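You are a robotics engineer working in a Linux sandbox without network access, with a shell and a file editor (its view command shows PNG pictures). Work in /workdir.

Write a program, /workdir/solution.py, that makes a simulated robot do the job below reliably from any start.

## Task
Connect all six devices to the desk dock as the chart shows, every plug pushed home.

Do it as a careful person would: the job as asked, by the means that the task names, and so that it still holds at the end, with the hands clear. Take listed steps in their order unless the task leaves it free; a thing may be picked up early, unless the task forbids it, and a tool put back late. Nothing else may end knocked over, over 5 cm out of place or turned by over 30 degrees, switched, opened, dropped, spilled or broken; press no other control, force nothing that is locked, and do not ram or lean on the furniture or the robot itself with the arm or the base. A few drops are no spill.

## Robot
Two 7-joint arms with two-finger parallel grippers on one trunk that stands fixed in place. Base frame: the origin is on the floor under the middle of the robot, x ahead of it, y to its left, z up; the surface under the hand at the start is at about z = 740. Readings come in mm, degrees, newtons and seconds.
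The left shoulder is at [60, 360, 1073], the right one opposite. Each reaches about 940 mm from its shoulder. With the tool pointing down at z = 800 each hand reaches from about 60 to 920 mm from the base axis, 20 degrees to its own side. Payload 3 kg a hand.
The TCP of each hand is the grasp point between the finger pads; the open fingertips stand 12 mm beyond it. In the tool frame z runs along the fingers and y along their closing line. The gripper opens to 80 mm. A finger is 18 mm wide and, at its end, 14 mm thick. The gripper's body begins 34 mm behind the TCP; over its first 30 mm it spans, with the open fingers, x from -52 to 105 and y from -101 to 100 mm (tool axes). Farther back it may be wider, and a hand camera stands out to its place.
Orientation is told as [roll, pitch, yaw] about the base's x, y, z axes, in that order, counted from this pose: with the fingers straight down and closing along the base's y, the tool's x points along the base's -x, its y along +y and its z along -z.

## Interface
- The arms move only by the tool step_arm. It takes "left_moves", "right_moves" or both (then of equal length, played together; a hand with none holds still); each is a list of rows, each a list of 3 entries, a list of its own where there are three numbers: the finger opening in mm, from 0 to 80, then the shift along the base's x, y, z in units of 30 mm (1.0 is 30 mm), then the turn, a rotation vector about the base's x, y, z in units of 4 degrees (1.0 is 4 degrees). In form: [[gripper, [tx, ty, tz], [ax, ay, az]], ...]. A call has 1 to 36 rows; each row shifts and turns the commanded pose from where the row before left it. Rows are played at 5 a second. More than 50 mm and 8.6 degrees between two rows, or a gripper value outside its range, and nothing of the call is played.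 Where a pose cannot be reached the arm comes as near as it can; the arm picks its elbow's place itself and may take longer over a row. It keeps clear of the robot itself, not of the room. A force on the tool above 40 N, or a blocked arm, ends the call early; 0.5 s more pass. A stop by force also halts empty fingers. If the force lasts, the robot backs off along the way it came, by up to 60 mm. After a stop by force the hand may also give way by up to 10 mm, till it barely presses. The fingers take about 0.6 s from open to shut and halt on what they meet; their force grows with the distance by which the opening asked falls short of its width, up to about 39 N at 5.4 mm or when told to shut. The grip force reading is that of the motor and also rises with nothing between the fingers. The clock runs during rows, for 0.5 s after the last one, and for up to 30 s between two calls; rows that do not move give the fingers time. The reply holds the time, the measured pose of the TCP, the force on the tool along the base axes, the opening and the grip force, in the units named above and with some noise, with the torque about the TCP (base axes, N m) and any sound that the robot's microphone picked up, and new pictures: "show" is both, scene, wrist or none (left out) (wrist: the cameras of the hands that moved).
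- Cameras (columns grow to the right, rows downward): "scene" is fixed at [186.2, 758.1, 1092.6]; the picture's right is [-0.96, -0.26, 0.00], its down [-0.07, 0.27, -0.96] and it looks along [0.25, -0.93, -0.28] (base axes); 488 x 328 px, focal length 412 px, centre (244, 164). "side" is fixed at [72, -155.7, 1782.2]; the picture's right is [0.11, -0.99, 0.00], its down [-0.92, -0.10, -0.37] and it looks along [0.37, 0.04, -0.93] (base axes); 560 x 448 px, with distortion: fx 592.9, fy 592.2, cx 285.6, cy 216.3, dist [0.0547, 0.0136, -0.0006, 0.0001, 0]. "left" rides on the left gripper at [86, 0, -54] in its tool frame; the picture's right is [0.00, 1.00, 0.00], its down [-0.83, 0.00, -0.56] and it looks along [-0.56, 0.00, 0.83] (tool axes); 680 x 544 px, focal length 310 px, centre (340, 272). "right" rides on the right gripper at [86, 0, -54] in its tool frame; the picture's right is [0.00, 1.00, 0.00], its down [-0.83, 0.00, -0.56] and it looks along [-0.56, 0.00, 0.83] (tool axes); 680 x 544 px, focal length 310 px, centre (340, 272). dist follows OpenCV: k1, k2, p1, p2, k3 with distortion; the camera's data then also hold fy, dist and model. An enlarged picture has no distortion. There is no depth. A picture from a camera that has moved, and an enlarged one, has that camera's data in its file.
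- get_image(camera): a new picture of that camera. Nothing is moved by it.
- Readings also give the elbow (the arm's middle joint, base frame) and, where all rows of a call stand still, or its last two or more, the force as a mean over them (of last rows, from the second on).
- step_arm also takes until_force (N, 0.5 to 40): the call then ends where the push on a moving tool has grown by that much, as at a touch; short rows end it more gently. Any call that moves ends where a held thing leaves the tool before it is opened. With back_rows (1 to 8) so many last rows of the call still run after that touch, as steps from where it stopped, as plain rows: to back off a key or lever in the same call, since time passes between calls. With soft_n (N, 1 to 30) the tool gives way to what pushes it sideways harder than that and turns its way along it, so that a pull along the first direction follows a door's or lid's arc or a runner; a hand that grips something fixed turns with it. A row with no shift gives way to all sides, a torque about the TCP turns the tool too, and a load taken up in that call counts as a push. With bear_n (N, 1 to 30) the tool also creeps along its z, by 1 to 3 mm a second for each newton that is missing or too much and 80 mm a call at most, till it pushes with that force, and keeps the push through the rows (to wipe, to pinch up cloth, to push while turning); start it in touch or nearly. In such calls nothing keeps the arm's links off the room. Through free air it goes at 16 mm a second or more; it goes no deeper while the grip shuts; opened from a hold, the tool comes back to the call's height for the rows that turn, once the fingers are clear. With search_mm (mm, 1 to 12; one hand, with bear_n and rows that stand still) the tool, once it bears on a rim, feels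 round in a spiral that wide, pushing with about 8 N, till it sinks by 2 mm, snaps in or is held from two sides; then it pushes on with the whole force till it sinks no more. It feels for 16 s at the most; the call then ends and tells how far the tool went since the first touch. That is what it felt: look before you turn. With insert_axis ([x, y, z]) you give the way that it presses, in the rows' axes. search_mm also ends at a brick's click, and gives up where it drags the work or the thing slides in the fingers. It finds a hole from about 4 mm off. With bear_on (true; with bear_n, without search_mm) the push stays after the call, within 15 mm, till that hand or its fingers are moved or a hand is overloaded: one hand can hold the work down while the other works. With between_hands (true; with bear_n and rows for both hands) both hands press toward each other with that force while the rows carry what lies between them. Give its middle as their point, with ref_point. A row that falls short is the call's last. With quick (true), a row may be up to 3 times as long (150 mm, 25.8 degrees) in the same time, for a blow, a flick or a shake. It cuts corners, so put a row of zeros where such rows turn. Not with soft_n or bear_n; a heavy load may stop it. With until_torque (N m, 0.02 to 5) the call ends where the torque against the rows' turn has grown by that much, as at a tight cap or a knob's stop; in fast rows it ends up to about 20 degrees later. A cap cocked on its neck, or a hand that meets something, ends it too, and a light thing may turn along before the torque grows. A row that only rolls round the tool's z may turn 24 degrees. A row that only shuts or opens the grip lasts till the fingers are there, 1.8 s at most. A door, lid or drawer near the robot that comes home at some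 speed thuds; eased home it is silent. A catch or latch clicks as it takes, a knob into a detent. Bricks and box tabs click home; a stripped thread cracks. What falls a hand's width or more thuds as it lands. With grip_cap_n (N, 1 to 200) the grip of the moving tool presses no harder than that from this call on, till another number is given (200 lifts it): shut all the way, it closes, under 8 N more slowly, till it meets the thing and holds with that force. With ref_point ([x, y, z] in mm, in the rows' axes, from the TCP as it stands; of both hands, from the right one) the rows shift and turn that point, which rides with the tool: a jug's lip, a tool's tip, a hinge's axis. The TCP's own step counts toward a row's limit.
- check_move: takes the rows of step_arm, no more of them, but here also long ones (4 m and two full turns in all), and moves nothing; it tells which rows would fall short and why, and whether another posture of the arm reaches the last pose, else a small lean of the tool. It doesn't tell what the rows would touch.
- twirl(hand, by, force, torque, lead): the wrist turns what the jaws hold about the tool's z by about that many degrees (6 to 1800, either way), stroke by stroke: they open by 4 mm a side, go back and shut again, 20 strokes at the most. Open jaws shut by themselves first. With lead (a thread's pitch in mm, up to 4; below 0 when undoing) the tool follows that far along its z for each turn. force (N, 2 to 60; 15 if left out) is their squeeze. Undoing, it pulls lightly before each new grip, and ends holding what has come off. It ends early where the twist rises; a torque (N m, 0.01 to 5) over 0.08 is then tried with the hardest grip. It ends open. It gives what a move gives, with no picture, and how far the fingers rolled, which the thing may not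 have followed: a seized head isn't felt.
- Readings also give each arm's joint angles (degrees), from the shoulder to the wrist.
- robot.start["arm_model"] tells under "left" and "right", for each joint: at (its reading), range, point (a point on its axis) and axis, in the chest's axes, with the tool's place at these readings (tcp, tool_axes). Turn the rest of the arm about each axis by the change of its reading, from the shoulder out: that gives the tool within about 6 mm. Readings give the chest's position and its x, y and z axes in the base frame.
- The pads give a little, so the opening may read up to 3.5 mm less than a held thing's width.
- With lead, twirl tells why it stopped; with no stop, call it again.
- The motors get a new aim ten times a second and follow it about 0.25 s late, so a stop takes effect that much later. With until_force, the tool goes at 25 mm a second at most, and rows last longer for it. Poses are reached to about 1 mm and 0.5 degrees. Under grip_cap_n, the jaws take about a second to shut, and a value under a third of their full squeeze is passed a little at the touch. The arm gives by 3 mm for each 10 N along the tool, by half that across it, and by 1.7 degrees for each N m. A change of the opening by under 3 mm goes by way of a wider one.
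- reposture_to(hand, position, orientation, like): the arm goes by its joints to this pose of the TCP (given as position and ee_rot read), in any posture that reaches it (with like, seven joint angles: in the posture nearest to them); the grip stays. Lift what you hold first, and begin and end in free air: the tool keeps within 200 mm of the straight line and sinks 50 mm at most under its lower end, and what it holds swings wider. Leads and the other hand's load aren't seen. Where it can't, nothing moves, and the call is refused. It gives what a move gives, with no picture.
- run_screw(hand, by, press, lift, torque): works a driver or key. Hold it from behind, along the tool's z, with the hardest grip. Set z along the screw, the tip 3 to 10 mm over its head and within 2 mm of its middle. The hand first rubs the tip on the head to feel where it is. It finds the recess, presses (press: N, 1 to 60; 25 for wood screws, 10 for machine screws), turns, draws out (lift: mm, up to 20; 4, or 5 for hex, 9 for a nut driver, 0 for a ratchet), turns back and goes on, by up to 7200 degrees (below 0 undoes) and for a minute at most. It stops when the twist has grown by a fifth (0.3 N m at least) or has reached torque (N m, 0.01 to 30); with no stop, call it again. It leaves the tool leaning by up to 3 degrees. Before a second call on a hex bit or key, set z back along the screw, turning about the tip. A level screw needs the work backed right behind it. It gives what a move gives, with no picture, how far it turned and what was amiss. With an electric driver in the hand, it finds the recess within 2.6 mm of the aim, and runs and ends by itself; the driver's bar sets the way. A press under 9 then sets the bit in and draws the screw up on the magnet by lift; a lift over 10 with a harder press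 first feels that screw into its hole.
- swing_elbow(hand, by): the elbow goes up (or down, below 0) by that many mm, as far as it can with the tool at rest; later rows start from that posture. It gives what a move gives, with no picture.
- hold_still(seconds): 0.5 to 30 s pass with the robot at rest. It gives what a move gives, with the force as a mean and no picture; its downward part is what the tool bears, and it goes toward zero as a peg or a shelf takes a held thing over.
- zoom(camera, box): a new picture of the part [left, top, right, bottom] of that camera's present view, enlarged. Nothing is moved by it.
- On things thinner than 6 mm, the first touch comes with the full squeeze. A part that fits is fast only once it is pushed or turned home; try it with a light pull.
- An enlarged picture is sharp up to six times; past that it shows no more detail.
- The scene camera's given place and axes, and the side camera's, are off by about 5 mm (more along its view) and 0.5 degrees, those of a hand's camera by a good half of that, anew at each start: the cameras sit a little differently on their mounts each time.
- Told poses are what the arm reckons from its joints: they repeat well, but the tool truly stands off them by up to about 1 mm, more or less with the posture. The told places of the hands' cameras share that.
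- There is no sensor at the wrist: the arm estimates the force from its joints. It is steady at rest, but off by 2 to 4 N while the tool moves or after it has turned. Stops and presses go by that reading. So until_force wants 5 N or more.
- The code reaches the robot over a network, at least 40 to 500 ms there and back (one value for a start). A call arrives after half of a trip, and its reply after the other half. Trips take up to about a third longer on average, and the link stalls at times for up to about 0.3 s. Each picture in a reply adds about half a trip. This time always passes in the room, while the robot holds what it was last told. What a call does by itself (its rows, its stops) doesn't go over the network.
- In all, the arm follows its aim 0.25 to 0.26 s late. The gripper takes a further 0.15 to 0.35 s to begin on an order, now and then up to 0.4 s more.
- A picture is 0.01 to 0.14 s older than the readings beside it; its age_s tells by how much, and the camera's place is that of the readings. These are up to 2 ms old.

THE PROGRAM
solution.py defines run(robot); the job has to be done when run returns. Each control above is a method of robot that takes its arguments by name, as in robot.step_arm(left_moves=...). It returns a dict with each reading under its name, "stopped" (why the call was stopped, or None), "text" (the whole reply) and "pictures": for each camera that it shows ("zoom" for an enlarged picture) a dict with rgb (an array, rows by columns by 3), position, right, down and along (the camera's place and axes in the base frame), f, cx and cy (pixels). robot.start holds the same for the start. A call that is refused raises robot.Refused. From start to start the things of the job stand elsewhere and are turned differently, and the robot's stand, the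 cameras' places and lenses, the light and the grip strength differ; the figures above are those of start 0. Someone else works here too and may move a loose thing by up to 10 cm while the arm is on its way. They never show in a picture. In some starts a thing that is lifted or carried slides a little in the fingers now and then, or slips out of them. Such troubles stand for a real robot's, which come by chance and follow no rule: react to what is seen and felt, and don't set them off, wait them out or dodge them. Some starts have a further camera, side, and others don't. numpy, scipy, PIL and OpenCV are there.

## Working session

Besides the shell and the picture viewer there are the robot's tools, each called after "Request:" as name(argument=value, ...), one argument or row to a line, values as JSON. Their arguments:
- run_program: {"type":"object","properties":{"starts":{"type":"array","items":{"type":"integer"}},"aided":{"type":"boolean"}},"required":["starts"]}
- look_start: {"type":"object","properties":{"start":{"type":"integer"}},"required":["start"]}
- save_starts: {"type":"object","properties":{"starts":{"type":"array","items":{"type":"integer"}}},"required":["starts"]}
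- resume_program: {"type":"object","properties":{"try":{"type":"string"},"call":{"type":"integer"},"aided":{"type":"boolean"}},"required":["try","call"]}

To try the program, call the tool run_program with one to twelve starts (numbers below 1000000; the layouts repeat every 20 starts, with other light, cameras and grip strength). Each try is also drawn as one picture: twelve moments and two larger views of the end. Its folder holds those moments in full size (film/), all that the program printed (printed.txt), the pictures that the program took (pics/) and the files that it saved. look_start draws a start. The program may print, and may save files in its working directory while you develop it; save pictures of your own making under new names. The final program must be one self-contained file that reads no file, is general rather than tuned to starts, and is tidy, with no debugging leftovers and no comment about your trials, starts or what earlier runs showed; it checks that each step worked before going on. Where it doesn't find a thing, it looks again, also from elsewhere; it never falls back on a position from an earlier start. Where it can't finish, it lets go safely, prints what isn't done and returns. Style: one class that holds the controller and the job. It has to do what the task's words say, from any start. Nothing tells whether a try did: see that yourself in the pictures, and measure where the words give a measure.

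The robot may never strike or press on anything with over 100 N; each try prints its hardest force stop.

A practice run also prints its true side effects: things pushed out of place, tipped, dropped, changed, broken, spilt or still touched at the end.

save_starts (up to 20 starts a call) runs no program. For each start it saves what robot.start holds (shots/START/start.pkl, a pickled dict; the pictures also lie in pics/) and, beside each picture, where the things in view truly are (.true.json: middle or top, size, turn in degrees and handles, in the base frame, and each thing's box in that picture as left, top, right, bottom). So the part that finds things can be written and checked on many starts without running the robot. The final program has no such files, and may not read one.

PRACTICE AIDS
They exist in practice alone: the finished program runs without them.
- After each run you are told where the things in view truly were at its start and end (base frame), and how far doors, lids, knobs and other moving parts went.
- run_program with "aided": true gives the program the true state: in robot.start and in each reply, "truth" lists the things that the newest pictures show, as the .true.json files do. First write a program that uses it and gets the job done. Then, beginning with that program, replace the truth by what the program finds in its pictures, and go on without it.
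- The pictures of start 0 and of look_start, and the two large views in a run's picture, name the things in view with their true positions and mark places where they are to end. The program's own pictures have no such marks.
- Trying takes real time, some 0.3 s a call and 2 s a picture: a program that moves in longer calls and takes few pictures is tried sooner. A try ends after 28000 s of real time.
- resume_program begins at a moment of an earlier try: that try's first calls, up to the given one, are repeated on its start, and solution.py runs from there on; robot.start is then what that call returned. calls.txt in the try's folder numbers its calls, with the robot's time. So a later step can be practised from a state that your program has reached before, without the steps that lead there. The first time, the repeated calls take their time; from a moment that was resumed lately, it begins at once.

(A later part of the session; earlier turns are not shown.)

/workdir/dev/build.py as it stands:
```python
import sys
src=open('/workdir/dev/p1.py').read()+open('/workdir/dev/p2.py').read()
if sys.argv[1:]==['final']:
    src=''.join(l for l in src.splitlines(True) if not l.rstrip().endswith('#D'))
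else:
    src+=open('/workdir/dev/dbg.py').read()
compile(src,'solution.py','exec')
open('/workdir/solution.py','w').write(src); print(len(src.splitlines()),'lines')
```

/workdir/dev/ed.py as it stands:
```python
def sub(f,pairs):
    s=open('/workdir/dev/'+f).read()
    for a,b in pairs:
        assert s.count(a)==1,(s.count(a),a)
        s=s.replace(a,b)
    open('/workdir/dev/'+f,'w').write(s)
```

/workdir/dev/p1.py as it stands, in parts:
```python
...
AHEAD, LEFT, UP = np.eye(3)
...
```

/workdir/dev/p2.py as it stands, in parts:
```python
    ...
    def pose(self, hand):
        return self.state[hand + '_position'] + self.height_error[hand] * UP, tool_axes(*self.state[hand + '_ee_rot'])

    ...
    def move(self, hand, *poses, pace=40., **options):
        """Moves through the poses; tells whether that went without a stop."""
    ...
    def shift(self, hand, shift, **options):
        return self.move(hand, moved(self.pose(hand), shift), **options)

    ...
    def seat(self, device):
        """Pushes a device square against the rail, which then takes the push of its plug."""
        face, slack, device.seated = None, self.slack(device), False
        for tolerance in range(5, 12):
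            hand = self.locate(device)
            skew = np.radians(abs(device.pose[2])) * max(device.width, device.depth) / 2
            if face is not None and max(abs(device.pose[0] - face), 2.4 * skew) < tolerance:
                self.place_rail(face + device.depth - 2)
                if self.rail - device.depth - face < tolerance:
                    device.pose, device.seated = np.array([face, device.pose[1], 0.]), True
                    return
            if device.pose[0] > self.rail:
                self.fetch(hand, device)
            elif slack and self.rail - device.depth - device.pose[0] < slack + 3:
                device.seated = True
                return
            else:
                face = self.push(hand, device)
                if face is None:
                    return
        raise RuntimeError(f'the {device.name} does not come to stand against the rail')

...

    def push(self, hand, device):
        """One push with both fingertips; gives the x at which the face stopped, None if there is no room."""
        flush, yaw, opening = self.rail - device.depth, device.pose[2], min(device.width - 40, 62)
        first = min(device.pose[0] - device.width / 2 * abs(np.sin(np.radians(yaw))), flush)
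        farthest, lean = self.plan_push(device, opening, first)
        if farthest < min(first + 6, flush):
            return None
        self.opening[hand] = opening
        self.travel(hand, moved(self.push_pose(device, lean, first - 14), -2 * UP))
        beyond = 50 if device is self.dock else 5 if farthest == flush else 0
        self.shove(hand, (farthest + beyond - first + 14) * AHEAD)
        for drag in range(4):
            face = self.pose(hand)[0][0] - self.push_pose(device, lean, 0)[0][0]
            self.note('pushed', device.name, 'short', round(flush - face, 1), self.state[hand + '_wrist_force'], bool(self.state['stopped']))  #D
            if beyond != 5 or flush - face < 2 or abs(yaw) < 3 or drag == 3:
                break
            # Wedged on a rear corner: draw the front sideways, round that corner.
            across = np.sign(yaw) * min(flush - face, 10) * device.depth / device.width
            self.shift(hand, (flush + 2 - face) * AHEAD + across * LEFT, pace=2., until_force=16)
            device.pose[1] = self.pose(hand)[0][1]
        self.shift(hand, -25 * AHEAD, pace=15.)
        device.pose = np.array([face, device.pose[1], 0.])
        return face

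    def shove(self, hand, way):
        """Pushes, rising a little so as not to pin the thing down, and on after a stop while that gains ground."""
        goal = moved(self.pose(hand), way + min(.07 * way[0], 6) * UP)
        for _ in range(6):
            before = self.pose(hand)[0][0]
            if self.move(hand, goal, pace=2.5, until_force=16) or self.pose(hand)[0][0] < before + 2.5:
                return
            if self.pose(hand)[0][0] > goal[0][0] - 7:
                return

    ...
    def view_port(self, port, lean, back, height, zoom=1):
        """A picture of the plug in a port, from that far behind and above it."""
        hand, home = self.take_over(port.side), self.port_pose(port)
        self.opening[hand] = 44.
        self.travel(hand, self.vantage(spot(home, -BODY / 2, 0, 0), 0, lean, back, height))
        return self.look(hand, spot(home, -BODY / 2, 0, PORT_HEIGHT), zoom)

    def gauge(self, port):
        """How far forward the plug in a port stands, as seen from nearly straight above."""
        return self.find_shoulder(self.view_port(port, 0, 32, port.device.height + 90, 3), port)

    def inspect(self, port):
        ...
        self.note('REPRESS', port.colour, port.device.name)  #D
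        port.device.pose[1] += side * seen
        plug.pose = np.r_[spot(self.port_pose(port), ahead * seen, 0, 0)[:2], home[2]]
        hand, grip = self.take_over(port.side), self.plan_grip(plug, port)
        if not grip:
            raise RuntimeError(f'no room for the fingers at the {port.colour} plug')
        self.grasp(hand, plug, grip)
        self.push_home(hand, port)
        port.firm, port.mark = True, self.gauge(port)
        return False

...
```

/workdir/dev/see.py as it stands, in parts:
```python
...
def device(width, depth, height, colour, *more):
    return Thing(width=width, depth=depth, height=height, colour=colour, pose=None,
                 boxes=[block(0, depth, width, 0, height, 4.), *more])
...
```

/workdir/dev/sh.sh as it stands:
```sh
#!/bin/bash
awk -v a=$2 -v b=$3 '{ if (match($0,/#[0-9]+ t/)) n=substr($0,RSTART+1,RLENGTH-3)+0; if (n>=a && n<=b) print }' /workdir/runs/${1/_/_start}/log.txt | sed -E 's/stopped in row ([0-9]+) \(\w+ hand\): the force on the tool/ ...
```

```bash
cd /workdir/dev; grep -nE "pushed|push plans|confirm (drive|dock)|TROUBLE" ../runs/035_start211/log.txt | cut -c1-170 | head -70; bash sh.sh 035_211 8 30 210
```

```text
33:confirm dock [553.6 -67.2   0.5] -> [549.4 -68.8  -1.9] 0.69
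35:push plans dock 561.6 [[0.0, 0.0], [562.0, 14.0], [562.0, 32.0], [562.0, 43.0]]
40:pushed dock short 12.3 [-2.2, -0.1, -0.8] True
45:confirm dock [549.3 -68.8   0. ] -> [551.9 -70.4  -0.7] 0.69
51:push plans power bank 547.3 [[0.0, 0.0], [526.0, 14.0], [542.0, 32.0], [547.0, 43.0]]
55:pushed power bank short 4.6 [-3.3, 2.0, 2.9] False
64:confirm drive [537.6 227.9 -13.9] -> [536.2 226.3 -14.5] 0.59
65:push plans drive 534.3 [[0.0, 0.0], [534.0, 43.0]]
69:pushed drive short -2.3 [-9.5, 0.8, 1.2] False
77:confirm drive [536.6 226.3   0. ] -> [539.6 224.9 -13.2] 0.59
82:confirm drive [539.4 224.9 -13. ] -> [539.4 225.1 -13.2] 0.59
83:push plans drive 534.3 [[0.0, 0.0], [534.0, 43.0]]
87:pushed drive short -2.0 [-9.9, 0.3, -3.5] False
95:confirm drive [536.3 225.1   0. ] -> [537.5 224.9 -13. ] 0.6
100:confirm drive [537.2 224.7 -13. ] -> [536.4 224.7 -12.6] 0.6
101:push plans drive 534.3 [[0.0, 0.0], [534.0, 43.0]]
105:pushed drive short -2.4 [-11.0, -1.0, -2.7] False
113:confirm drive [536.7 224.7   0. ] -> [540.3 223.7 -12.6] 0.59
118:confirm drive [540.  223.7 -12.4] -> [540.2 223.7 -12.6] 0.6
119:push plans drive 534.3 [[0.0, 0.0], [534.0, 43.0]]
123:pushed drive short -2.5 [-11.0, 1.1, -0.2] False
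131:confirm drive [536.8 223.7   0. ] -> [536.8 224.7 -13. ] 0.59
136:confirm drive [537.  224.9 -12.8] -> [537.2 224.9 -12.8] 0.59
137:push plans drive 534.3 [[0.0, 0.0], [534.0, 43.0]]
141:pushed drive short -2.6 [-11.4, -1.5, -0.8] False
149:confirm drive [536.9 224.9   0. ] -> [539.5 223.3 -12.2] 0.59
154:confirm drive [537.  224.3 -12.6] -> [536.8 224.3 -12.6] 0.59
155:push plans drive 534.3 [[0.0, 0.0], [534.0, 43.0]]
159:pushed drive short -2.4 [-8.0, -0.7, 0.4] False
167:confirm drive [536.7 224.3   0. ] -> [539.5 223.3 -12.2] 0.59
172:confirm drive [539.6 223.3 -12.2] -> [539.4 223.1 -12. ] 0.59
173:push plans drive 534.3 [[0.0, 0.0], [534.0, 43.0]]
177:pushed drive short -2.4 [-10.9, 0.0, -3.5] False
179:TROUBLE the drive does not come to stand against the rail
187:push plans router 548.3 [[0.0, 0.0], [548.0, 43.0]]
191:pushed router short -5.2 [-2.7, 0.1, -0.2] False
207:confirm drive [536.7 223.1   0. ] -> [539.7 221.9 -11.3] 0.6
212:confirm drive [539.6 221.9 -11.4] -> [539.8 222.1 -11.6] 0.59
213:push plans drive 537.5 [[0.0, 0.0], [537.0, 43.0]]
217:pushed drive short 1.3 [-3.5, 1.9, -0.7] True
225:confirm drive [536.2 222.1   0. ] -> [537.6 221.1 -10.9] 0.6
230:confirm drive [537.6 220.9 -10.8] -> [540.2 220.9 -10.8] 0.6
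231:push plans drive 537.5 [[0.0, 0.0], [537.0, 43.0]]
235:pushed drive short 1.0 [-4.9, -3.3, -2.7] True
243:confirm drive [536.5 220.9   0. ] -> [540.1 219.9 -10.1] 0.59
248:confirm drive [540.  219.7 -10.1] -> [540.  219.1  -9.9] 0.59
249:push plans drive 537.5 [[0.0, 0.0], [537.0, 43.0]]
253:pushed drive short 0.7 [-2.9, -2.2, 0.7] True
261:confirm drive [536.8 219.1   0. ] -> [537.  218.3  -7.8] 0.57
262:push plans drive 537.5 [[0.0, 0.0], [537.0, 43.0]]
266:pushed drive short -0.1 [-2.7, -0.8, -1.4] True
274:confirm drive [537.6 218.3   0. ] -> [540.6 215.9  -7.8] 0.57
275:push plans drive 537.5 [[0.0, 0.0], [537.0, 43.0]]
279:pushed drive short -0.8 [-3.2, 1.9, -2.0] True
287:confirm drive [538.3 215.9   0. ] -> [541.3 213.9  -6.6] 0.61
288:push plans drive 537.5 [[0.0, 0.0], [537.0, 43.0]]
292:pushed drive short -1.6 [-13.8, -0.8, -0.1] False
300:confirm drive [539.1 213.9   0. ] -> [541.1 213.9  -6.6] 0.62
301:push plans drive 537.5 [[0.0, 0.0], [537.0, 43.0]]
305:pushed drive short -2.1 [-12.9, -1.8, -2.1] False
307:TROUBLE the drive does not come to stand against the rail
316:push plans projector 542.5 [[0.0, 0.0], [542.0, 14.0], [542.0, 32.0], [542.0, 43.0]]
320:pushed projector short -3.9 [-2.6, -1.1, 0.9] False
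330:push plans speaker 558.4 [[0.0, 0.0], [558.0, 43.0]]
334:pushed speaker short -3.4 [-7.9, 0.6, -1.1] False
347:push plans microphone 565.8 [[0.0, 0.0], [562.0, 32.0], [566.0, 43.0]]
351:pushed microphone short -0.7 [-11.4, -0.4, -0.4] False
368:confirm dock [549.3 -71.4   0. ] -> [551.9 -70.2  -0.6] 0.7
370:push plans dock 553.8 [[0.0, 0.0], [554.0, 14.0], [554.0, 32.0], [554.0, 43.0]]
375:pushed dock short -2.4 [0.4, -0.5, -0.1] True
#10 t29.7 r n0 p[379.7, -410.1, 1149.4] r[0.1, 0.1, -0.1] F[0.8, -0.3, 0.6] w80.0  
#11 t32.4 l n0 p[430.0, 260.6, 1019.8] r[0.1, 0.2, -0.1] F[-2.0, 0.5, 0.4] w80.0  
travel left [[475.0, -67.0, 877.0]] lean 6 lack -18.0 ends [30. 30.]
#12 t35.2 l n10 p[474.5, -67.3, 877.9] r[0.0, -6.1, 0.1] F[0.6, 3.0, 0.2] w80.0  
VIEW 6 #13 cpu 21
confirm dock [553.6 -67.2   0.5] -> [549.4 -68.8  -1.9] 0.69
bars 0 0 0.72
push plans dock 561.6 [[0.0, 0.0], [562.0, 14.0], [562.0, 32.0], [562.0, 43.0]]
travel left [[520.0, -69.0, 793.0]] lean 14 lack -2.0 ends [30. 14.]
#14 t37.4 l n4 p[520.7, -69.1, 792.7] r[-0.3, -14.1, 0.2] F[-1.5, 2.6, -0.4] w61.9  
#15 t40.0 l n34 p[536.3, -69.3, 793.9] r[-0.3, -13.9, -0.4] F[1.8, -0.2, 0.3] w61.9 STOP9 
#16 t41.4 l n27 p[537.7, -69.2, 794.6] r[-0.3, -13.9, 0.1] F[-2.2, -0.1, -0.8] w61.9 STOP3 
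pushed dock short 12.3 [-2.2, -0.1, -0.8] True
#17 t42.8 l n3 p[511.9, -68.8, 794.3] r[-0.3, -13.9, 0.2] F[-2.3, 0.0, -1.4] w61.9  
travel left [[470.0, -69.0, 877.0]] lean 6 lack -9.9 ends [21.9 30. ]
#18 t44.3 l n4 p[471.2, -69.3, 877.5] r[0.3, -6.3, -0.1] F[0.2, 0.9, -0.8] w80.0  
VIEW 7 #19 cpu 21
confirm dock [549.3 -68.8   0. ] -> [551.9 -70.4  -0.7] 0.69
bars -1 0 0.69
travel left [[434.0, 126.0, 877.0]] lean 6 lack -18.0 ends [30. 30.]
#20 t46.9 l n6 p[433.2, 126.2, 877.2] r[-0.2, -5.9, 0.0] F[-1.2, -1.1, -1.0] w80.0  
VIEW 8 #21 cpu 21
confirm power bank [512.5 125.7  -9.9] -> [511.1 126.3 -13. ] 0.64
push plans power bank 547.3 [[0.0, 0.0], [526.0, 14.0], [542.0, 32.0], [547.0, 43.0]]
travel left [[476.0, 126.0, 783.0]] lean 32 lack -1.5 ends [30.  11.9]
#22 t49.2 l n5 p[476.2, 126.3, 783.1] r[0.3, -32.1, -0.4] F[-1.8, -2.2, -1.0] w25.8  
#23 t54.6 l n23 p[528.8, 125.7, 787.2] r[0.4, -32.1, -0.4] F[-3.3, 2.0, 2.9] w25.8  
pushed power bank short 4.6 [-3.3, 2.0, 2.9] False
#24 t55.9 l n3 p[504.5, 125.5, 787.2] r[0.3, -32.1, -0.3] F[-1.0, 2.8, 1.2] w25.8  
travel left [[464.0, 126.0, 877.0]] lean 6 lack -6.4 ends [18.4 30. ]
#25 t57.7 l n5 p[463.4, 126.8, 877.0] r[0.0, -5.9, 0.3] F[-0.5, 2.8, 1.0] w79.6  
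VIEW 9 #26 cpu 22
confirm power bank [542.6 126.3   0. ] -> [543.2 119.1  -1. ] 0.64
travel left [[459.0, 228.0, 933.0]] lean 6 lack -18.0 ends [30. 30.]
#27 t59.7 l n4 p[458.3, 227.6, 933.5] r[0.0, -6.1, -0.3] F[0.5, 2.4, 1.9] w79.6  
VIEW 10 #28 cpu 22
confirm drive [537.6 227.9 -13.9] -> [536.2 226.3 -14.5] 0.59
push plans drive 534.3 [[0.0, 0.0], [534.0, 43.0]]
travel left [[502.0, 226.0, 783.0]] lean 43 lack -3.3 ends [30.  15.3]
#29 t62.6 l n7 p[502.1, 227.0, 783.6] r[-0.2, -43.0, 0.1] F[0.6, 1.8, 0.8] w7.2  
#30 t65.5 l n11 p[522.0, 225.6, 785.3] r[-0.2, -42.8, -0.2] F[-9.5, 0.8, 1.2] w7.4  
pushed drive short -2.3 [-9.5, 0.8, 1.2] False
```

```bash
cd /workdir/dev; python3 - <<'P'
import re,glob
for r in sorted(glob.glob('../runs/03[2345]_*')):
    try: L=open(r+'/log.txt').read().split('\n')
    except: continue
    out=[]
    for i,l in enumerate(L):
        if l.startswith('pushed dock'):
            j=i-1; xs=[]
            while not L[j].startswith('travel'):
                m=re.search(r'p\[([\d.]+), [-\d.]+, ([\d.]+)\].*F\[([-\d.]+)',L[j])
                if m: xs.append(f'{m[1]}({m[3]})')
                j-=1
            out.append(' '.join(xs[::-1][1:]))
    print(r[8:],' || '.join(out))
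P
```

```text
032_start160 545.5(-0.2) 545.5(-0.5)
032_start162 645.7(-2.1) 645.6(-4.6)
032_start163 590.5(-0.9) 595.7(-0.2) 595.6(0.1)
032_start165 596.4(-4.4) 596.3(-1.1)
032_start166 539.9(-0.5) 542.2(-0.2)
032_start169 524.9(0.1) 545.4(0.2) 545.4(-0.6)
032_start171 545.3(-1.0) 545.2(-2.0)
032_start172 533.0(-1.9) 545.6(0.5) 545.4(-3.3)
032_start176 645.4(-3.5) 645.5(-0.6)
032_start177 545.3(-3.2) 545.1(-3.0)
032_start178 595.4(-0.2) 595.5(-2.1)
032_start179 595.6(-1.2) 595.7(-3.3)
034_start180 545.7(-3.1) 545.5(-3.1)
034_start181 545.7(-0.8) 545.7(-2.4)
034_start184 545.0(0.7) 545.1(-1.6)
034_start185 595.4(-2.0) 595.3(-2.2)
034_start186 540.5(0.9) 541.8(0.6)
034_start187 531.4(-0.2) 533.9(-1.6) 541.1(1.4) 545.3(-0.8) 545.3(-1.4)
034_start189 526.7(-0.7) 545.6(-0.3) 545.7(-2.1)
034_start192 531.2(-0.1) 533.7(0.0) 545.7(-2.0) 545.7(0.3)
034_start194 580.6(-0.7) 595.0(0.0) 595.1(-1.6)
034_start196 645.3(-2.1) 645.3(-2.5)
034_start198 587.9(-0.1) 595.4(-0.2) 595.6(1.0)
034_start199 595.7(-1.7) 595.7(-0.3)
035_start201 545.5(-0.6) 545.4(0.6) || 545.6(0.9) 545.3(-0.5)
035_start202 645.5(-2.7) 645.3(-1.8)
035_start203 584.1(-0.6) 595.2(-4.5) 595.4(1.1)
035_start205 595.4(-0.8) 595.5(-1.7) || 595.3(-2.8) 595.3(-3.3)
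035_start207 532.2(2.1) 535.0(-0.6) 545.8(-0.2) 545.9(-2.0)
035_start208 545.9(-1.3) 545.9(0.2)
035_start210 644.9(-1.7) 644.9(-1.7)
035_start211 536.3(1.8) 537.7(-2.2) || 544.5(-1.8) 544.6(0.4)
035_start213 629.6(-0.2) 631.7(0.3) || 645.3(-1.3) 645.3(-1.7)
035_start215 635.3(0.5) 645.7(-3.2) 645.8(-1.4)
035_start216 646.0(-1.6) 646.1(-4.0)
035_start217 545.8(-0.2) 545.8(-2.0)
```

```bash
cd /workdir/dev; python3 - <<'P'
from ed import sub
sub('p2.py',[
("""        for _ in range(6):
            before = self.pose(hand)[0][0]
            if self.move(hand, goal, pace=2.5, until_force=16) or self.pose(hand)[0][0] < before + 2.5:""",
"""        for _ in range(8):
            before = self.pose(hand)[0][0]
            if self.move(hand, goal, pace=2.5, until_force=16) or self.pose(hand)[0][0] < before + .8:"""),
("""                face = self.push(hand, device)
""","""                face = self.push(hand, device, face is not None and abs(device.pose[2]) > 5)
"""),
("""    def push(self, hand, device):
""","""    def push(self, hand, device, wedged):
"""),
("""            if beyond != 5 or flush - face < 2 or abs(yaw) < 3 or drag == 3:
                break
""","""            short = max(flush - face, (flush - first if wedged and not drag else 0))
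            if beyond != 5 or short < 2 or abs(yaw) < 3 or drag == 3:
                break
"""),
("""            across = np.sign(yaw) * min(flush - face, 10) * device.depth / device.width
            self.shift(hand, (flush + 2 - face) * AHEAD + across * LEFT, pace=2., until_force=16)
""","""            across = np.sign(yaw) * min(short, 10) * device.depth / device.width
            self.shift(hand, (short + 2) * AHEAD + across * LEFT, pace=2., until_force=16)
"""),
("self.view_port(port, 0, 32, port.device.height + 90, 3)","self.view_port(port, 0, 20, port.device.height + 90, 3)"),
("""        port.firm, port.mark = True, self.gauge(port)
""","""        port.firm, port.mark = True, self.gauge(port)
"""),
])
P
grep -n "short = max" -B6 -A10 p2.py
```

```text
264-        self.travel(hand, moved(self.push_pose(device, lean, first - 14), -2 * UP))
265-        beyond = 50 if device is self.dock else 5 if farthest == flush else 0
266-        self.shove(hand, (farthest + beyond - first + 14) * AHEAD)
267-        for drag in range(4):
268-            face = self.pose(hand)[0][0] - self.push_pose(device, lean, 0)[0][0]
269-            self.note('pushed', device.name, 'short', round(flush - face, 1), self.state[hand + '_wrist_force'], bool(self.state['stopped']))  #D
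270:            short = max(flush - face, (flush - first if wedged and not drag else 0))
271-            if beyond != 5 or short < 2 or abs(yaw) < 3 or drag == 3:
272-                break
273-            # Wedged on a rear corner: draw the front sideways, round that corner.
274-            across = np.sign(yaw) * min(short, 10) * device.depth / device.width
275-            self.shift(hand, (short + 2) * AHEAD + across * LEFT, pace=2., until_force=16)
276-            device.pose[1] = self.pose(hand)[0][1]
277-        self.shift(hand, -25 * AHEAD, pace=15.)
278-        device.pose = np.array([face, device.pose[1], 0.])
279-        return face
280-
```

```bash
cd /workdir/dev; python3 - <<'P'
from ed import sub
sub('p2.py',[
("""        first = min(device.pose[0] - device.width / 2 * abs(np.sin(np.radians(yaw))), flush)
""","""        skew = device.width / 2 * abs(np.sin(np.radians(yaw)))
        first = min(device.pose[0] - skew, flush)
"""),
("""max(flush - face, (flush - first if wedged and not drag else 0))""","""max(flush - face, skew if wedged and not drag else 0)"""),
("""        port.firm, port.mark = True, self.gauge(port)
""","""        port.mark = self.gauge(port) if port.firm else None
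"""),
])
P
python build.py
```

```text
1487 lines
```

Request:
run_program(
  starts=[231,227,237,226,233,236,220,229,232,238,239,225],
)

```text
start 231: the program ran to its end; ended at 722 s after 424 calls; force stops 1, the hardest at 40 N; side effects: none; picture: runs/036_start231/film.png
truly, at the start (base frame, mm): yellow lead middle [351.0, 149.0, 742.0]; yellow plug middle [480.0, -35.0, 747.0], turned -89.0 degrees; yellow plug middle [474.0, 336.0, 747.0], turned -89.0 degrees; blue lead middle [380.0, 112.0, 742.0]; blue plug middle [476.0, -3.0, 745.0], turned -91.0 degrees; blue plug middle [475.0, 228.0, 745.0], turned -89.0 degrees; black lead middle [405.0, 113.0, 744.0]; black plug middle [431.0, 46.0, 745.0], turned -99.0 degrees; green lead middle [421.0, -199.0, 743.0]; green plug middle [490.0, -157.0, 745.0], turned -94.0 degrees; green plug middle [484.0, -249.0, 745.0], turned -94.0 degrees; red lead middle [350.0, -237.0, 742.0]; red plug middle [413.0, -103.0, 745.0], turned -76.0 degrees; red plug middle [467.0, -328.0, 745.0], turned -76.0 degrees; white lead middle [339.0, -292.0, 743.0]; white plug middle [496.0, -115.0, 745.0], turned -98.0 degrees
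truly, at the end (base frame, mm): yellow lead middle [421.0, 135.0, 748.0]; yellow plug middle [545.0, -50.0, 767.0], turned -90.0 degrees; yellow plug middle [545.0, 322.0, 768.0], turned -90.0 degrees; blue lead middle [440.0, 94.0, 752.0]; blue plug middle [543.0, -12.0, 767.0], turned -90.0 degrees; blue plug middle [528.0, 206.0, 768.0], turned -90.0 degrees; black lead middle [466.0, 73.0, 752.0]; black plug middle [543.0, 26.0, 768.0], turned -90.0 degrees; green lead middle [482.0, -214.0, 764.0]; green plug middle [546.0, -164.0, 768.0], turned -90.0 degrees; green plug middle [550.0, -263.0, 768.0], turned -90.0 degrees; red lead middle [455.0, -239.0, 752.0]; red plug middle [542.0, -126.0, 768.0], turned -90.0 degrees; red plug middle [552.0, -358.0, 768.0], turned -90.0 degrees; white lead middle [409.0, -292.0, 750.0]; white plug middle [543.0, -88.0, 768.0], turned -90.0 degrees
444 s: the fingers do not get down to the desk beside the red lead
546 s: the fingers did not close on the white plug alone
t 721.7 views 92 calls 424

start 227: the program ran to its end; ended at 563 s after 333 calls; force stops 2, the hardest at 40 N; side effects: none; picture: runs/036_start227/film.png
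truly, at the start (base frame, mm): yellow lead middle [274.0, 212.0, 740.0]; yellow plug middle [341.0, -2.0, 747.0], turned -106.0 degrees; yellow plug middle [446.0, 354.0, 747.0], turned -106.0 degrees; blue lead middle [393.0, 163.0, 742.0]; blue plug middle [488.0, 47.0, 745.0], turned -90.0 degrees; blue plug middle [488.0, 278.0, 745.0], turned -90.0 degrees; black lead middle [450.0, 138.0, 744.0]; black plug middle [488.0, 79.0, 745.0], turned -87.0 degrees; green lead middle [376.0, -174.0, 743.0]; green plug middle [438.0, -122.0, 745.0], turned -85.0 degrees; green plug middle [446.0, -214.0, 745.0], turned -85.0 degrees; red lead middle [374.0, -182.0, 742.0]; red plug middle [480.0, -79.0, 745.0], turned -97.0 degrees; red plug middle [452.0, -308.0, 745.0], turned -97.0 degrees; white lead middle [318.0, -233.0, 742.0]; white plug middle [425.0, -36.0, 745.0], turned -85.0 degrees
truly, at the end (base frame, mm): yellow lead middle [416.0, 186.0, 748.0]; yellow plug middle [545.0, 6.0, 768.0], turned -90.0 degrees; yellow plug middle [545.0, 372.0, 768.0], turned -90.0 degrees; blue lead middle [440.0, 151.0, 753.0]; blue plug middle [543.0, 44.0, 768.0], turned -90.0 degrees; blue plug middle [527.0, 265.0, 768.0], turned -89.0 degrees; black lead middle [471.0, 130.0, 751.0]; black plug middle [543.0, 82.0, 768.0], turned -90.0 degrees; green lead middle [482.0, -153.0, 764.0]; green plug middle [546.0, -108.0, 768.0], turned -90.0 degrees; green plug middle [550.0, -197.0, 768.0], turned -90.0 degrees; red lead middle [456.0, -188.0, 752.0]; red plug middle [542.0, -70.0, 768.0], turned -90.0 degrees; red plug middle [552.0, -304.0, 768.0], turned -90.0 degrees; white lead middle [411.0, -214.0, 749.0]; white plug middle [543.0, -32.0, 768.0], turned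 -89.0 degrees
t 563.1 views 73 calls 333

start 237: the program ran to its end; ended at 548 s after 339 calls; force stops 1, the hardest at 40 N; side effects: none; picture: runs/036_start237/film.png
truly, at the start (base frame, mm): yellow lead middle [351.0, 148.0, 742.0]; yellow plug middle [482.0, -33.0, 747.0], turned -88.0 degrees; yellow plug middle [470.0, 338.0, 747.0], turned -88.0 degrees; blue lead middle [392.0, 108.0, 742.0]; blue plug middle [498.0, 3.0, 745.0], turned -84.0 degrees; blue plug middle [474.0, 233.0, 745.0], turned -84.0 degrees; black lead middle [448.0, 104.0, 744.0]; black plug middle [483.0, 42.0, 745.0], turned -91.0 degrees; green lead middle [372.0, -199.0, 745.0]; green plug middle [448.0, -168.0, 746.0], turned -103.0 degrees; green plug middle [425.0, -260.0, 746.0], turned -104.0 degrees; red lead middle [421.0, -243.0, 742.0]; red plug middle [505.0, -121.0, 745.0], turned -86.0 degrees; red plug middle [523.0, -351.0, 745.0], turned -86.0 degrees; white lead middle [360.0, -274.0, 742.0]; white plug middle [483.0, -87.0, 745.0], turned -90.0 degrees
truly, at the end (base frame, mm): yellow lead middle [412.0, 140.0, 749.0]; yellow plug middle [545.0, -34.0, 768.0], turned -90.0 degrees; yellow plug middle [545.0, 314.0, 768.0], turned -90.0 degrees; blue lead middle [438.0, 105.0, 753.0]; blue plug middle [543.0, 4.0, 768.0], turned -90.0 degrees; blue plug middle [528.0, 210.0, 768.0], turned -90.0 degrees; black lead middle [471.0, 92.0, 751.0]; black plug middle [543.0, 42.0, 768.0], turned -90.0 degrees; green lead middle [482.0, -196.0, 763.0]; green plug middle [545.0, -148.0, 768.0], turned -90.0 degrees; green plug middle [550.0, -245.0, 768.0], turned -90.0 degrees; red lead middle [457.0, -230.0, 751.0]; red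 plug middle [541.0, -110.0, 767.0], turned -90.0 degrees; red plug middle [552.0, -348.0, 768.0], turned -90.0 degrees; white lead middle [414.0, -261.0, 749.0]; white plug middle [543.0, -72.0, 768.0], turned -90.0 degrees
174 s: the right hand falls short
t 547.5 views 74 calls 339

start 226: the program ran to its end; ended at 689 s after 400 calls; force stops 3, the hardest at 40 N; side effects: none; picture: runs/036_start226/film.png
truly, at the start (base frame, mm): yellow lead middle [350.0, 183.0, 742.0]; yellow plug middle [480.0, 0.0, 747.0], turned -89.0 degrees; yellow plug middle [472.0, 371.0, 747.0], turned -89.0 degrees; blue lead middle [373.0, 135.0, 742.0]; blue plug middle [498.0, 52.0, 745.0], turned -73.0 degrees; blue plug middle [429.0, 273.0, 745.0], turned -73.0 degrees; black lead middle [421.0, 157.0, 744.0]; black plug middle [457.0, 97.0, 745.0], turned -89.0 degrees; green lead middle [373.0, -149.0, 743.0]; green plug middle [449.0, -123.0, 745.0], turned -106.0 degrees; green plug middle [425.0, -211.0, 745.0], turned -106.0 degrees; red lead middle [342.0, -200.0, 743.0]; red plug middle [422.0, -85.0, 746.0], turned -90.0 degrees; red plug middle [449.0, -308.0, 745.0], turned -89.0 degrees; white lead middle [357.0, -219.0, 743.0]; white plug middle [499.0, -45.0, 745.0], turned -95.0 degrees
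truly, at the end (base frame, mm): yellow lead middle [417.0, 194.0, 749.0]; yellow plug middle [545.0, 14.0, 768.0], turned -90.0 degrees; yellow plug middle [545.0, 379.0, 768.0], turned -90.0 degrees; blue lead middle [440.0, 159.0, 753.0]; blue plug middle [543.0, 52.0, 768.0], turned -90.0 degrees; blue plug middle [528.0, 271.0, 768.0], turned -90.0 degrees; black lead middle [466.0, 140.0, 751.0]; black plug middle [543.0, 90.0, 768.0], turned -90.0 degrees; green lead middle [482.0, -145.0, 763.0]; green plug middle [546.0, -99.0, 768.0], turned -90.0 degrees; green plug middle [550.0, -191.0, 768.0], turned -90.0 degrees; red lead middle [454.0, -180.0, 754.0]; red plug middle [542.0, -62.0, 768.0], turned -90.0 degrees; red plug middle [552.0, -293.0, 768.0], turned -90.0 degrees; white lead middle [430.0, -206.0, 750.0]; white plug middle [543.0, -23.0, 768.0], turned -90.0 degrees
247 s: the right hand falls short
t 688.8 views 86 calls 400

start 233: the program ran to its end; ended at 602 s after 335 calls; force stops 0; side effects: none; picture: runs/036_start233/film.png
truly, at the start (base frame, mm): yellow lead middle [413.0, 77.0, 742.0]; yellow plug middle [557.0, -95.0, 747.0], turned -84.0 degrees; yellow plug middle [519.0, 274.0, 747.0], turned -84.0 degrees; blue lead middle [461.0, 71.0, 742.0]; blue plug middle [551.0, -48.0, 745.0], turned -92.0 degrees; blue plug middle [560.0, 182.0, 745.0], turned -92.0 degrees; black lead middle [538.0, 57.0, 744.0]; black plug middle [571.0, -6.0, 745.0], turned -92.0 degrees; green lead middle [489.0, -241.0, 743.0]; green plug middle [569.0, -234.0, 745.0], turned -120.0 degrees; green plug middle [524.0, -314.0, 745.0], turned -120.0 degrees; red lead middle [435.0, -306.0, 743.0]; red plug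 middle [485.0, -167.0, 746.0], turned -71.0 degrees; red plug middle [562.0, -384.0, 745.0], turned -71.0 degrees; white lead middle [462.0, -321.0, 743.0]; white plug middle [579.0, -132.0, 745.0], turned -90.0 degrees
truly, at the end (base frame, mm): yellow lead middle [519.0, 104.0, 749.0]; yellow plug middle [645.0, -83.0, 768.0], turned -90.0 degrees; yellow plug middle [645.0, 295.0, 768.0], turned -91.0 degrees; blue lead middle [538.0, 55.0, 753.0]; blue plug middle [643.0, -45.0, 768.0], turned -90.0 degrees; blue plug middle [628.0, 161.0, 768.0], turned -90.0 degrees; black lead middle [566.0, 40.0, 752.0]; black plug middle [643.0, -6.0, 768.0], turned -90.0 degrees; green lead middle [581.0, -237.0, 763.0]; green plug middle [646.0, -196.0, 768.0], turned -90.0 degrees; green plug middle [650.0, -280.0, 768.0], turned -90.0 degrees; red lead middle [551.0, -267.0, 752.0]; red plug middle [641.0, -158.0, 767.0], turned -90.0 degrees; red plug middle [652.0, -374.0, 768.0], turned -90.0 degrees; white lead middle [528.0, -296.0, 749.0]; white plug middle [643.0, -120.0, 768.0], turned -90.0 degrees
t 601.9 views 76 calls 335

start 236: the program ran to its end; ended at 629 s after 359 calls; force stops 0; side effects: none; picture: runs/036_start236/film.png
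truly, at the start (base frame, mm): yellow lead middle [371.0, 75.0, 736.0]; yellow plug middle [499.0, -108.0, 747.0], turned -89.0 degrees; yellow plug middle [492.0, 263.0, 747.0], turned -89.0 degrees; blue lead middle [516.0, 110.0, 742.0]; blue plug middle [614.0, -2.0, 745.0], turned -87.0 degrees; blue plug middle [606.0, 229.0, 745.0], turned -88.0 degrees; black lead middle [523.0, 81.0, 746.0]; black plug middle [546.0, 12.0, 746.0], turned -103.0 degrees; green lead middle [520.0, -277.0, 743.0]; green plug middle [588.0, -233.0, 745.0], turned -92.0 degrees; green plug middle [584.0, -325.0, 745.0], turned -92.0 degrees; red lead middle [453.0, -277.0, 742.0]; red plug middle [546.0, -162.0, 745.0], turned -90.0 degrees; red plug middle [545.0, -393.0, 745.0], turned -90.0 degrees; white lead middle [455.0, -317.0, 742.0]; white plug middle [576.0, -128.0, 745.0], turned -89.0 degrees
truly, at the end (base frame, mm): yellow lead middle [517.0, 89.0, 749.0]; yellow plug middle [645.0, -91.0, 768.0], turned -90.0 degrees; yellow plug middle [645.0, 275.0, 768.0], turned -90.0 degrees; blue lead middle [541.0, 55.0, 752.0]; blue plug middle [643.0, -53.0, 768.0], turned -90.0 degrees; blue plug middle [628.0, 169.0, 768.0], turned -90.0 degrees; black lead middle [571.0, 40.0, 752.0]; black plug middle [643.0, -15.0, 768.0], turned -90.0 degrees; green lead middle [582.0, -255.0, 764.0]; green plug middle [645.0, -205.0, 768.0], turned -90.0 degrees; green plug middle [650.0, -304.0, 768.0], turned -90.0 degrees; red lead middle [555.0, -283.0, 752.0]; red plug middle [642.0, -167.0, 768.0], turned -90.0 degrees; red plug middle [652.0, -398.0, 768.0], turned -90.0 degrees; white lead middle [511.0, -310.0, 749.0]; white plug middle [643.0, -129.0, 768.0],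 turned -90.0 degrees
t 628.5 views 82 calls 359

start 220: the program ran to its end; ended at 536 s after 331 calls; force stops 2, the hardest at 40 N; side effects: none; picture: runs/036_start220/film.png
truly, at the start (base frame, mm): yellow lead middle [311.0, 77.0, 742.0]; yellow plug middle [458.0, -92.0, 747.0], turned -83.0 degrees; yellow plug middle [413.0, 276.0, 747.0], turned -83.0 degrees; blue lead middle [376.0, 76.0, 743.0]; blue plug middle [460.0, -43.0, 745.0], turned -93.0 degrees; blue plug middle [480.0, 187.0, 745.0], turned -92.0 degrees; black lead middle [393.0, 82.0, 745.0]; black plug middle [422.0, 22.0, 745.0], turned -96.0 degrees; green lead middle [381.0, -279.0, 745.0]; green plug middle [421.0, -212.0, 746.0], turned -68.0 degrees; green plug middle [461.0, -287.0, 745.0], turned -61.0 degrees; red lead middle [394.0, -285.0, 742.0]; red plug middle [496.0, -178.0, 745.0], turned -93.0 degrees; red plug middle [478.0, -408.0, 745.0], turned -95.0 degrees; white lead middle [331.0, -313.0, 742.0]; white plug middle [459.0, -129.0, 745.0], turned -91.0 degrees
truly, at the end (base frame, mm): yellow lead middle [420.0, 96.0, 749.0]; yellow plug middle [545.0, -91.0, 768.0], turned -90.0 degrees; yellow plug middle [545.0, 289.0, 768.0], turned -90.0 degrees; blue lead middle [444.0, 51.0, 754.0]; blue plug middle [543.0, -53.0, 768.0], turned -90.0 degrees; blue plug middle [528.0, 180.0, 768.0], turned -90.0 degrees; black lead middle [465.0, 41.0, 751.0]; black plug middle [543.0, -15.0, 768.0], turned -90.0 degrees; green lead middle [482.0, -252.0, 764.0]; green plug middle [545.0, -205.0, 768.0], turned -90.0 degrees; green plug middle [550.0, -297.0, 768.0], turned -90.0 degrees; red lead middle [456.0, -285.0, 752.0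]; red plug middle [542.0, -167.0, 768.0], turned -90.0 degrees; red plug middle [552.0, -403.0, 768.0], turned -90.0 degrees; white lead middle [413.0, -311.0, 750.0]; white plug middle [543.0, -129.0, 768.0], turned -90.0 degrees
t 535.6 views 75 calls 331

start 229: the program ran to its end; ended at 623 s after 334 calls; force stops 0; side effects: none; picture: runs/036_start229/film.png
truly, at the start (base frame, mm): yellow lead middle [296.0, 126.0, 742.0]; yellow plug middle [422.0, -60.0, 747.0], turned -90.0 degrees; yellow plug middle [422.0, 311.0, 747.0], turned -90.0 degrees; blue lead middle [346.0, 124.0, 742.0]; blue plug middle [408.0, -12.0, 745.0], turned -105.0 degrees; blue plug middle [467.0, 212.0, 745.0], turned -105.0 degrees; black lead middle [393.0, 98.0, 744.0]; black plug middle [426.0, 35.0, 745.0], turned -92.0 degrees; green lead middle [388.0, -189.0, 743.0]; green plug middle [458.0, -149.0, 745.0], turned -95.0 degrees; green plug middle [450.0, -240.0, 745.0], turned -95.0 degrees; red lead middle [347.0, -236.0, 742.0]; red plug middle [419.0, -107.0, 745.0], turned -80.0 degrees; red plug middle [458.0, -334.0, 745.0], turned -80.0 degrees; white lead middle [317.0, -237.0, 742.0]; white plug middle [489.0, -80.0, 745.0], turned -103.0 degrees
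truly, at the end (base frame, mm): yellow lead middle [417.0, 142.0, 749.0]; yellow plug middle [545.0, -37.0, 768.0], turned -90.0 degrees; yellow plug middle [545.0, 328.0, 768.0], turned -90.0 degrees; blue lead middle [439.0, 106.0, 751.0]; blue plug middle [543.0, 1.0, 768.0], turned -90.0 degrees; blue plug middle [528.0, 215.0, 767.0], turned -90.0 degrees; black lead middle [468.0, 84.0, 751.0]; black plug middle [543.0, 39.0, 768.0], turned -90.0 degrees; green lead middle [482.0, -199.0, 764.0]; green plug middle [546.0, -151.0, 768.0], turned -90.0 degrees; green plug middle [551.0, -245.0, 768.0], turned -90.0 degrees; red lead middle [456.0, -231.0, 752.0]; red plug middle [542.0, -113.0, 768.0], turned -90.0 degrees; red plug middle [552.0, -346.0, 768.0], turned -90.0 degrees; white lead middle [407.0, -265.0, 750.0]; white plug middle [543.0, -75.0, 768.0], turned -90.0 degrees
t 623.3 views 74 calls 334

start 232: the program ran to its end; ended at 538 s after 349 calls; force stops 0; side effects: none; picture: runs/036_start232/film.png
truly, at the start (base frame, mm): yellow lead middle [295.0, 174.0, 742.0]; yellow plug middle [381.0, -33.0, 747.0], turned -101.0 degrees; yellow plug middle [455.0, 331.0, 747.0], turned -102.0 degrees; blue lead middle [393.0, 113.0, 742.0]; blue plug middle [488.0, -3.0, 745.0], turned -90.0 degrees; blue plug middle [488.0, 228.0, 745.0], turned -90.0 degrees; black lead middle [424.0, 100.0, 744.0]; black plug middle [458.0, 38.0, 745.0], turned -92.0 degrees; green lead middle [399.0, -225.0, 745.0]; green plug middle [471.0, -192.0, 745.0], turned -99.0 degrees; green plug middle [460.0, -273.0, 745.0], turned -93.0 degrees; red lead middle [406.0, -246.0, 744.0]; red plug middle [487.0, -132.0, 745.0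], turned -93.0 degrees; red plug middle [509.0, -360.0, 745.0], turned -90.0 degrees; white lead middle [308.0, -290.0, 742.0]; white plug middle [414.0, -93.0, 745.0], turned -85.0 degrees
truly, at the end (base frame, mm): yellow lead middle [418.0, 149.0, 749.0]; yellow plug middle [545.0, -36.0, 768.0], turned -90.0 degrees; yellow plug middle [545.0, 337.0, 768.0], turned -91.0 degrees; blue lead middle [441.0, 113.0, 753.0]; blue plug middle [543.0, 2.0, 768.0], turned -90.0 degrees; blue plug middle [528.0, 228.0, 768.0], turned -90.0 degrees; black lead middle [471.0, 87.0, 751.0]; black plug middle [543.0, 40.0, 768.0], turned -90.0 degrees; green lead middle [481.0, -193.0, 762.0]; green plug middle [546.0, -150.0, 768.0], turned -90.0 degrees; green plug middle [550.0, -233.0, 768.0], turned -90.0 degrees; red lead middle [467.0, -231.0, 760.0]; red plug middle [542.0, -111.0, 768.0], turned -90.0 degrees; red plug middle [552.0, -353.0, 768.0], turned -90.0 degrees; white lead middle [414.0, -261.0, 750.0]; white plug middle [543.0, -73.0, 768.0], turned -90.0 degrees
t 538.4 views 77 calls 349

start 238: the program ran to its end; ended at 519 s after 326 calls; force stops 1, the hardest at 40 N; side effects: none; picture: runs/036_start238/film.png
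truly, at the start (base frame, mm): yellow lead middle [400.0, 158.0, 744.0]; yellow plug middle [547.0, -5.0, 747.0], turned -84.0 degrees; yellow plug middle [505.0, 363.0, 747.0], turned -78.0 degrees; blue lead middle [365.0, 145.0, 742.0]; blue plug middle [476.0, 45.0, 745.0], turned -83.0 degrees; blue plug middle [443.0, 270.0, 745.0], turned -82.0 degrees; black lead middle [501.0, 144.0, 744.0]; black plug middle [540.0, 85.0, 745.0], turned -87.0 degrees; green lead middle [437.0, -196.0, 743.0]; green plug middle [486.0, -132.0, 745.0], turned -72.0 degrees; green plug middle [514.0, -220.0, 745.0], turned -72.0 degrees; red lead middle [423.0, -158.0, 742.0]; red plug middle [539.0, -65.0, 745.0], turned -102.0 degrees; red plug middle [490.0, -291.0, 745.0], turned -102.0 degrees; white lead middle [315.0, -215.0, 737.0]; white plug middle [382.0, -13.0, 745.0], turned -81.0 degrees
truly, at the end (base frame, mm): yellow lead middle [469.0, 204.0, 749.0]; yellow plug middle [595.0, 18.0, 768.0], turned -90.0 degrees; yellow plug middle [595.0, 395.0, 768.0], turned -90.0 degrees; blue lead middle [492.0, 170.0, 752.0]; blue plug middle [593.0, 56.0, 768.0], turned -90.0 degrees; blue plug middle [578.0, 287.0, 768.0], turned -90.0 degrees; black lead middle [522.0, 140.0, 752.0]; black plug middle [593.0, 94.0, 768.0], turned -90.0 degrees; green lead middle [532.0, -142.0, 763.0]; green plug middle [596.0, -95.0, 768.0], turned -90.0 degrees; green plug middle [600.0, -188.0, 768.0], turned -90.0 degrees; red lead middle [506.0, -175.0, 752.0]; red plug middle [592.0, -57.0, 768.0], turned -90.0 degrees; red plug middle [602.0, -291.0, 768.0], turned -90.0 degrees; white lead middle [461.0, -198.0, 750.0]; white plug middle [593.0, -19.0, 768.0], turned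 -90.0 degrees
t 519.2 views 71 calls 326

start 239: the program ran to its end; ended at 538 s after 341 calls; force stops 0; side effects: none; picture: runs/036_start239/film.png
truly, at the start (base frame, mm): yellow lead middle [436.0, 142.0, 742.0]; yellow plug middle [565.0, -41.0, 747.0], turned -89.0 degrees; yellow plug middle [558.0, 330.0, 747.0], turned -89.0 degrees; blue lead middle [375.0, 104.0, 744.0]; blue plug middle [473.0, -11.0, 746.0], turned -91.0 degrees; blue plug middle [467.0, 214.0, 746.0], turned -94.0 degrees; black lead middle [483.0, 130.0, 744.0]; black plug middle [510.0, 65.0, 745.0], turned -98.0 degrees; green lead middle [435.0, -227.0, 743.0]; green plug middle [464.0, -152.0, 745.0], turned -56.0 degrees; green plug middle [516.0, -228.0, 745.0], turned -56.0 degrees; red lead middle [395.0, -233.0, 745.0]; red plug middle [460.0, -101.0, 746.0], turned -78.0 degrees; red plug middle [511.0, -327.0, 745.0], turned -78.0 degrees; white lead middle [412.0, -264.0, 742.0]; white plug middle [527.0, -76.0, 745.0], turned -92.0 degrees
truly, at the end (base frame, mm): yellow lead middle [469.0, 145.0, 749.0]; yellow plug middle [595.0, -41.0, 768.0], turned -90.0 degrees; yellow plug middle [595.0, 336.0, 768.0], turned -90.0 degrees; blue lead middle [492.0, 110.0, 753.0]; blue plug middle [593.0, -3.0, 768.0], turned -90.0 degrees; blue plug middle [578.0, 228.0, 768.0], turned -90.0 degrees; black lead middle [517.0, 92.0, 751.0]; black plug middle [593.0, 35.0, 768.0], turned -90.0 degrees; green lead middle [532.0, -201.0, 763.0]; green plug middle [596.0, -155.0, 768.0], turned -90.0 degrees; green plug middle [600.0, -246.0, 768.0], turned -90.0 degrees; red lead middle [504.0, -229.0, 752.0]; red plug middle [592.0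, -117.0, 768.0], turned -90.0 degrees; red plug middle [602.0, -338.0, 768.0], turned -90.0 degrees; white lead middle [462.0, -261.0, 749.0]; white plug middle [593.0, -79.0, 768.0], turned -90.0 degrees
t 538.3 views 75 calls 341

start 225: the program ran to its end; ended at 1501 s after 754 calls; force stops 6, the hardest at 51 N; side effects: none; picture: runs/036_start225/film.png
truly, at the start (base frame, mm): yellow lead middle [410.0, 133.0, 743.0]; yellow plug middle [527.0, -58.0, 747.0], turned -93.0 degrees; yellow plug middle [543.0, 313.0, 747.0], turned -93.0 degrees; blue lead middle [333.0, 75.0, 742.0]; blue plug middle [397.0, -60.0, 745.0], turned -104.0 degrees; blue plug middle [452.0, 164.0, 745.0], turned -104.0 degrees; black lead middle [503.0, 96.0, 744.0]; black plug middle [538.0, 35.0, 745.0], turned -90.0 degrees; green lead middle [431.0, -208.0, 746.0]; green plug middle [502.0, -169.0, 746.0], turned -96.0 degrees; green plug middle [491.0, -264.0, 746.0], turned -99.0 degrees; red lead middle [388.0, -233.0, 743.0]; red plug middle [468.0, -109.0, 745.0], turned -83.0 degrees; red plug middle [493.0, -334.0, 746.0], turned -82.0 degrees; white lead middle [467.0, -318.0, 742.0]; white plug middle [551.0, -110.0, 745.0], turned -81.0 degrees
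truly, at the end (base frame, mm): yellow lead middle [492.0, 50.0, 758.0]; yellow plug middle [595.0, -51.0, 767.0], turned -90.0 degrees; yellow plug middle [588.0, 271.0, 768.0], turned -66.0 degrees; blue lead middle [490.0, 104.0, 755.0]; blue plug middle [593.0, -13.0, 768.0], turned -90.0 degrees; blue plug middle [578.0, 218.0, 768.0], turned -90.0 degrees; black lead middle [524.0, 83.0, 751.0]; black plug middle [593.0, 25.0, 768.0], turned -90.0 degrees; green lead middle [532.0, -205.0, 758.0]; green plug middle [595.0, -165.0, 768.0], turned -90.0 degrees; green plug middle [601.0, -240.0, 768.0], turned -90.0 degrees; red lead middle [545.0, -212.0, 763.0]; red plug middle [592.0, -127.0, 768.0], turned -89.0 degrees; red plug middle [602.0, -348.0, 768.0], turned -90.0 degrees; white lead middle [495.0, -278.0, 752.0]; white plug middle [591.0, -88.0, 767.0], turned -91.0 degrees
765 s: the right hand was stopped: stopped in row 5 (right hand): the force on the tool passed its limit at 51 N (the readings are from after the stop); the commanded pose is now the measured one
1052 s: no room for the fingers at the yellow plug
1240 s: no room for the fingers at the yellow plug
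1447 s: no room for the fingers at the yellow plug
1454 s: no room for the fingers at the yellow plug
t 1501.1 views 166 calls 754
```

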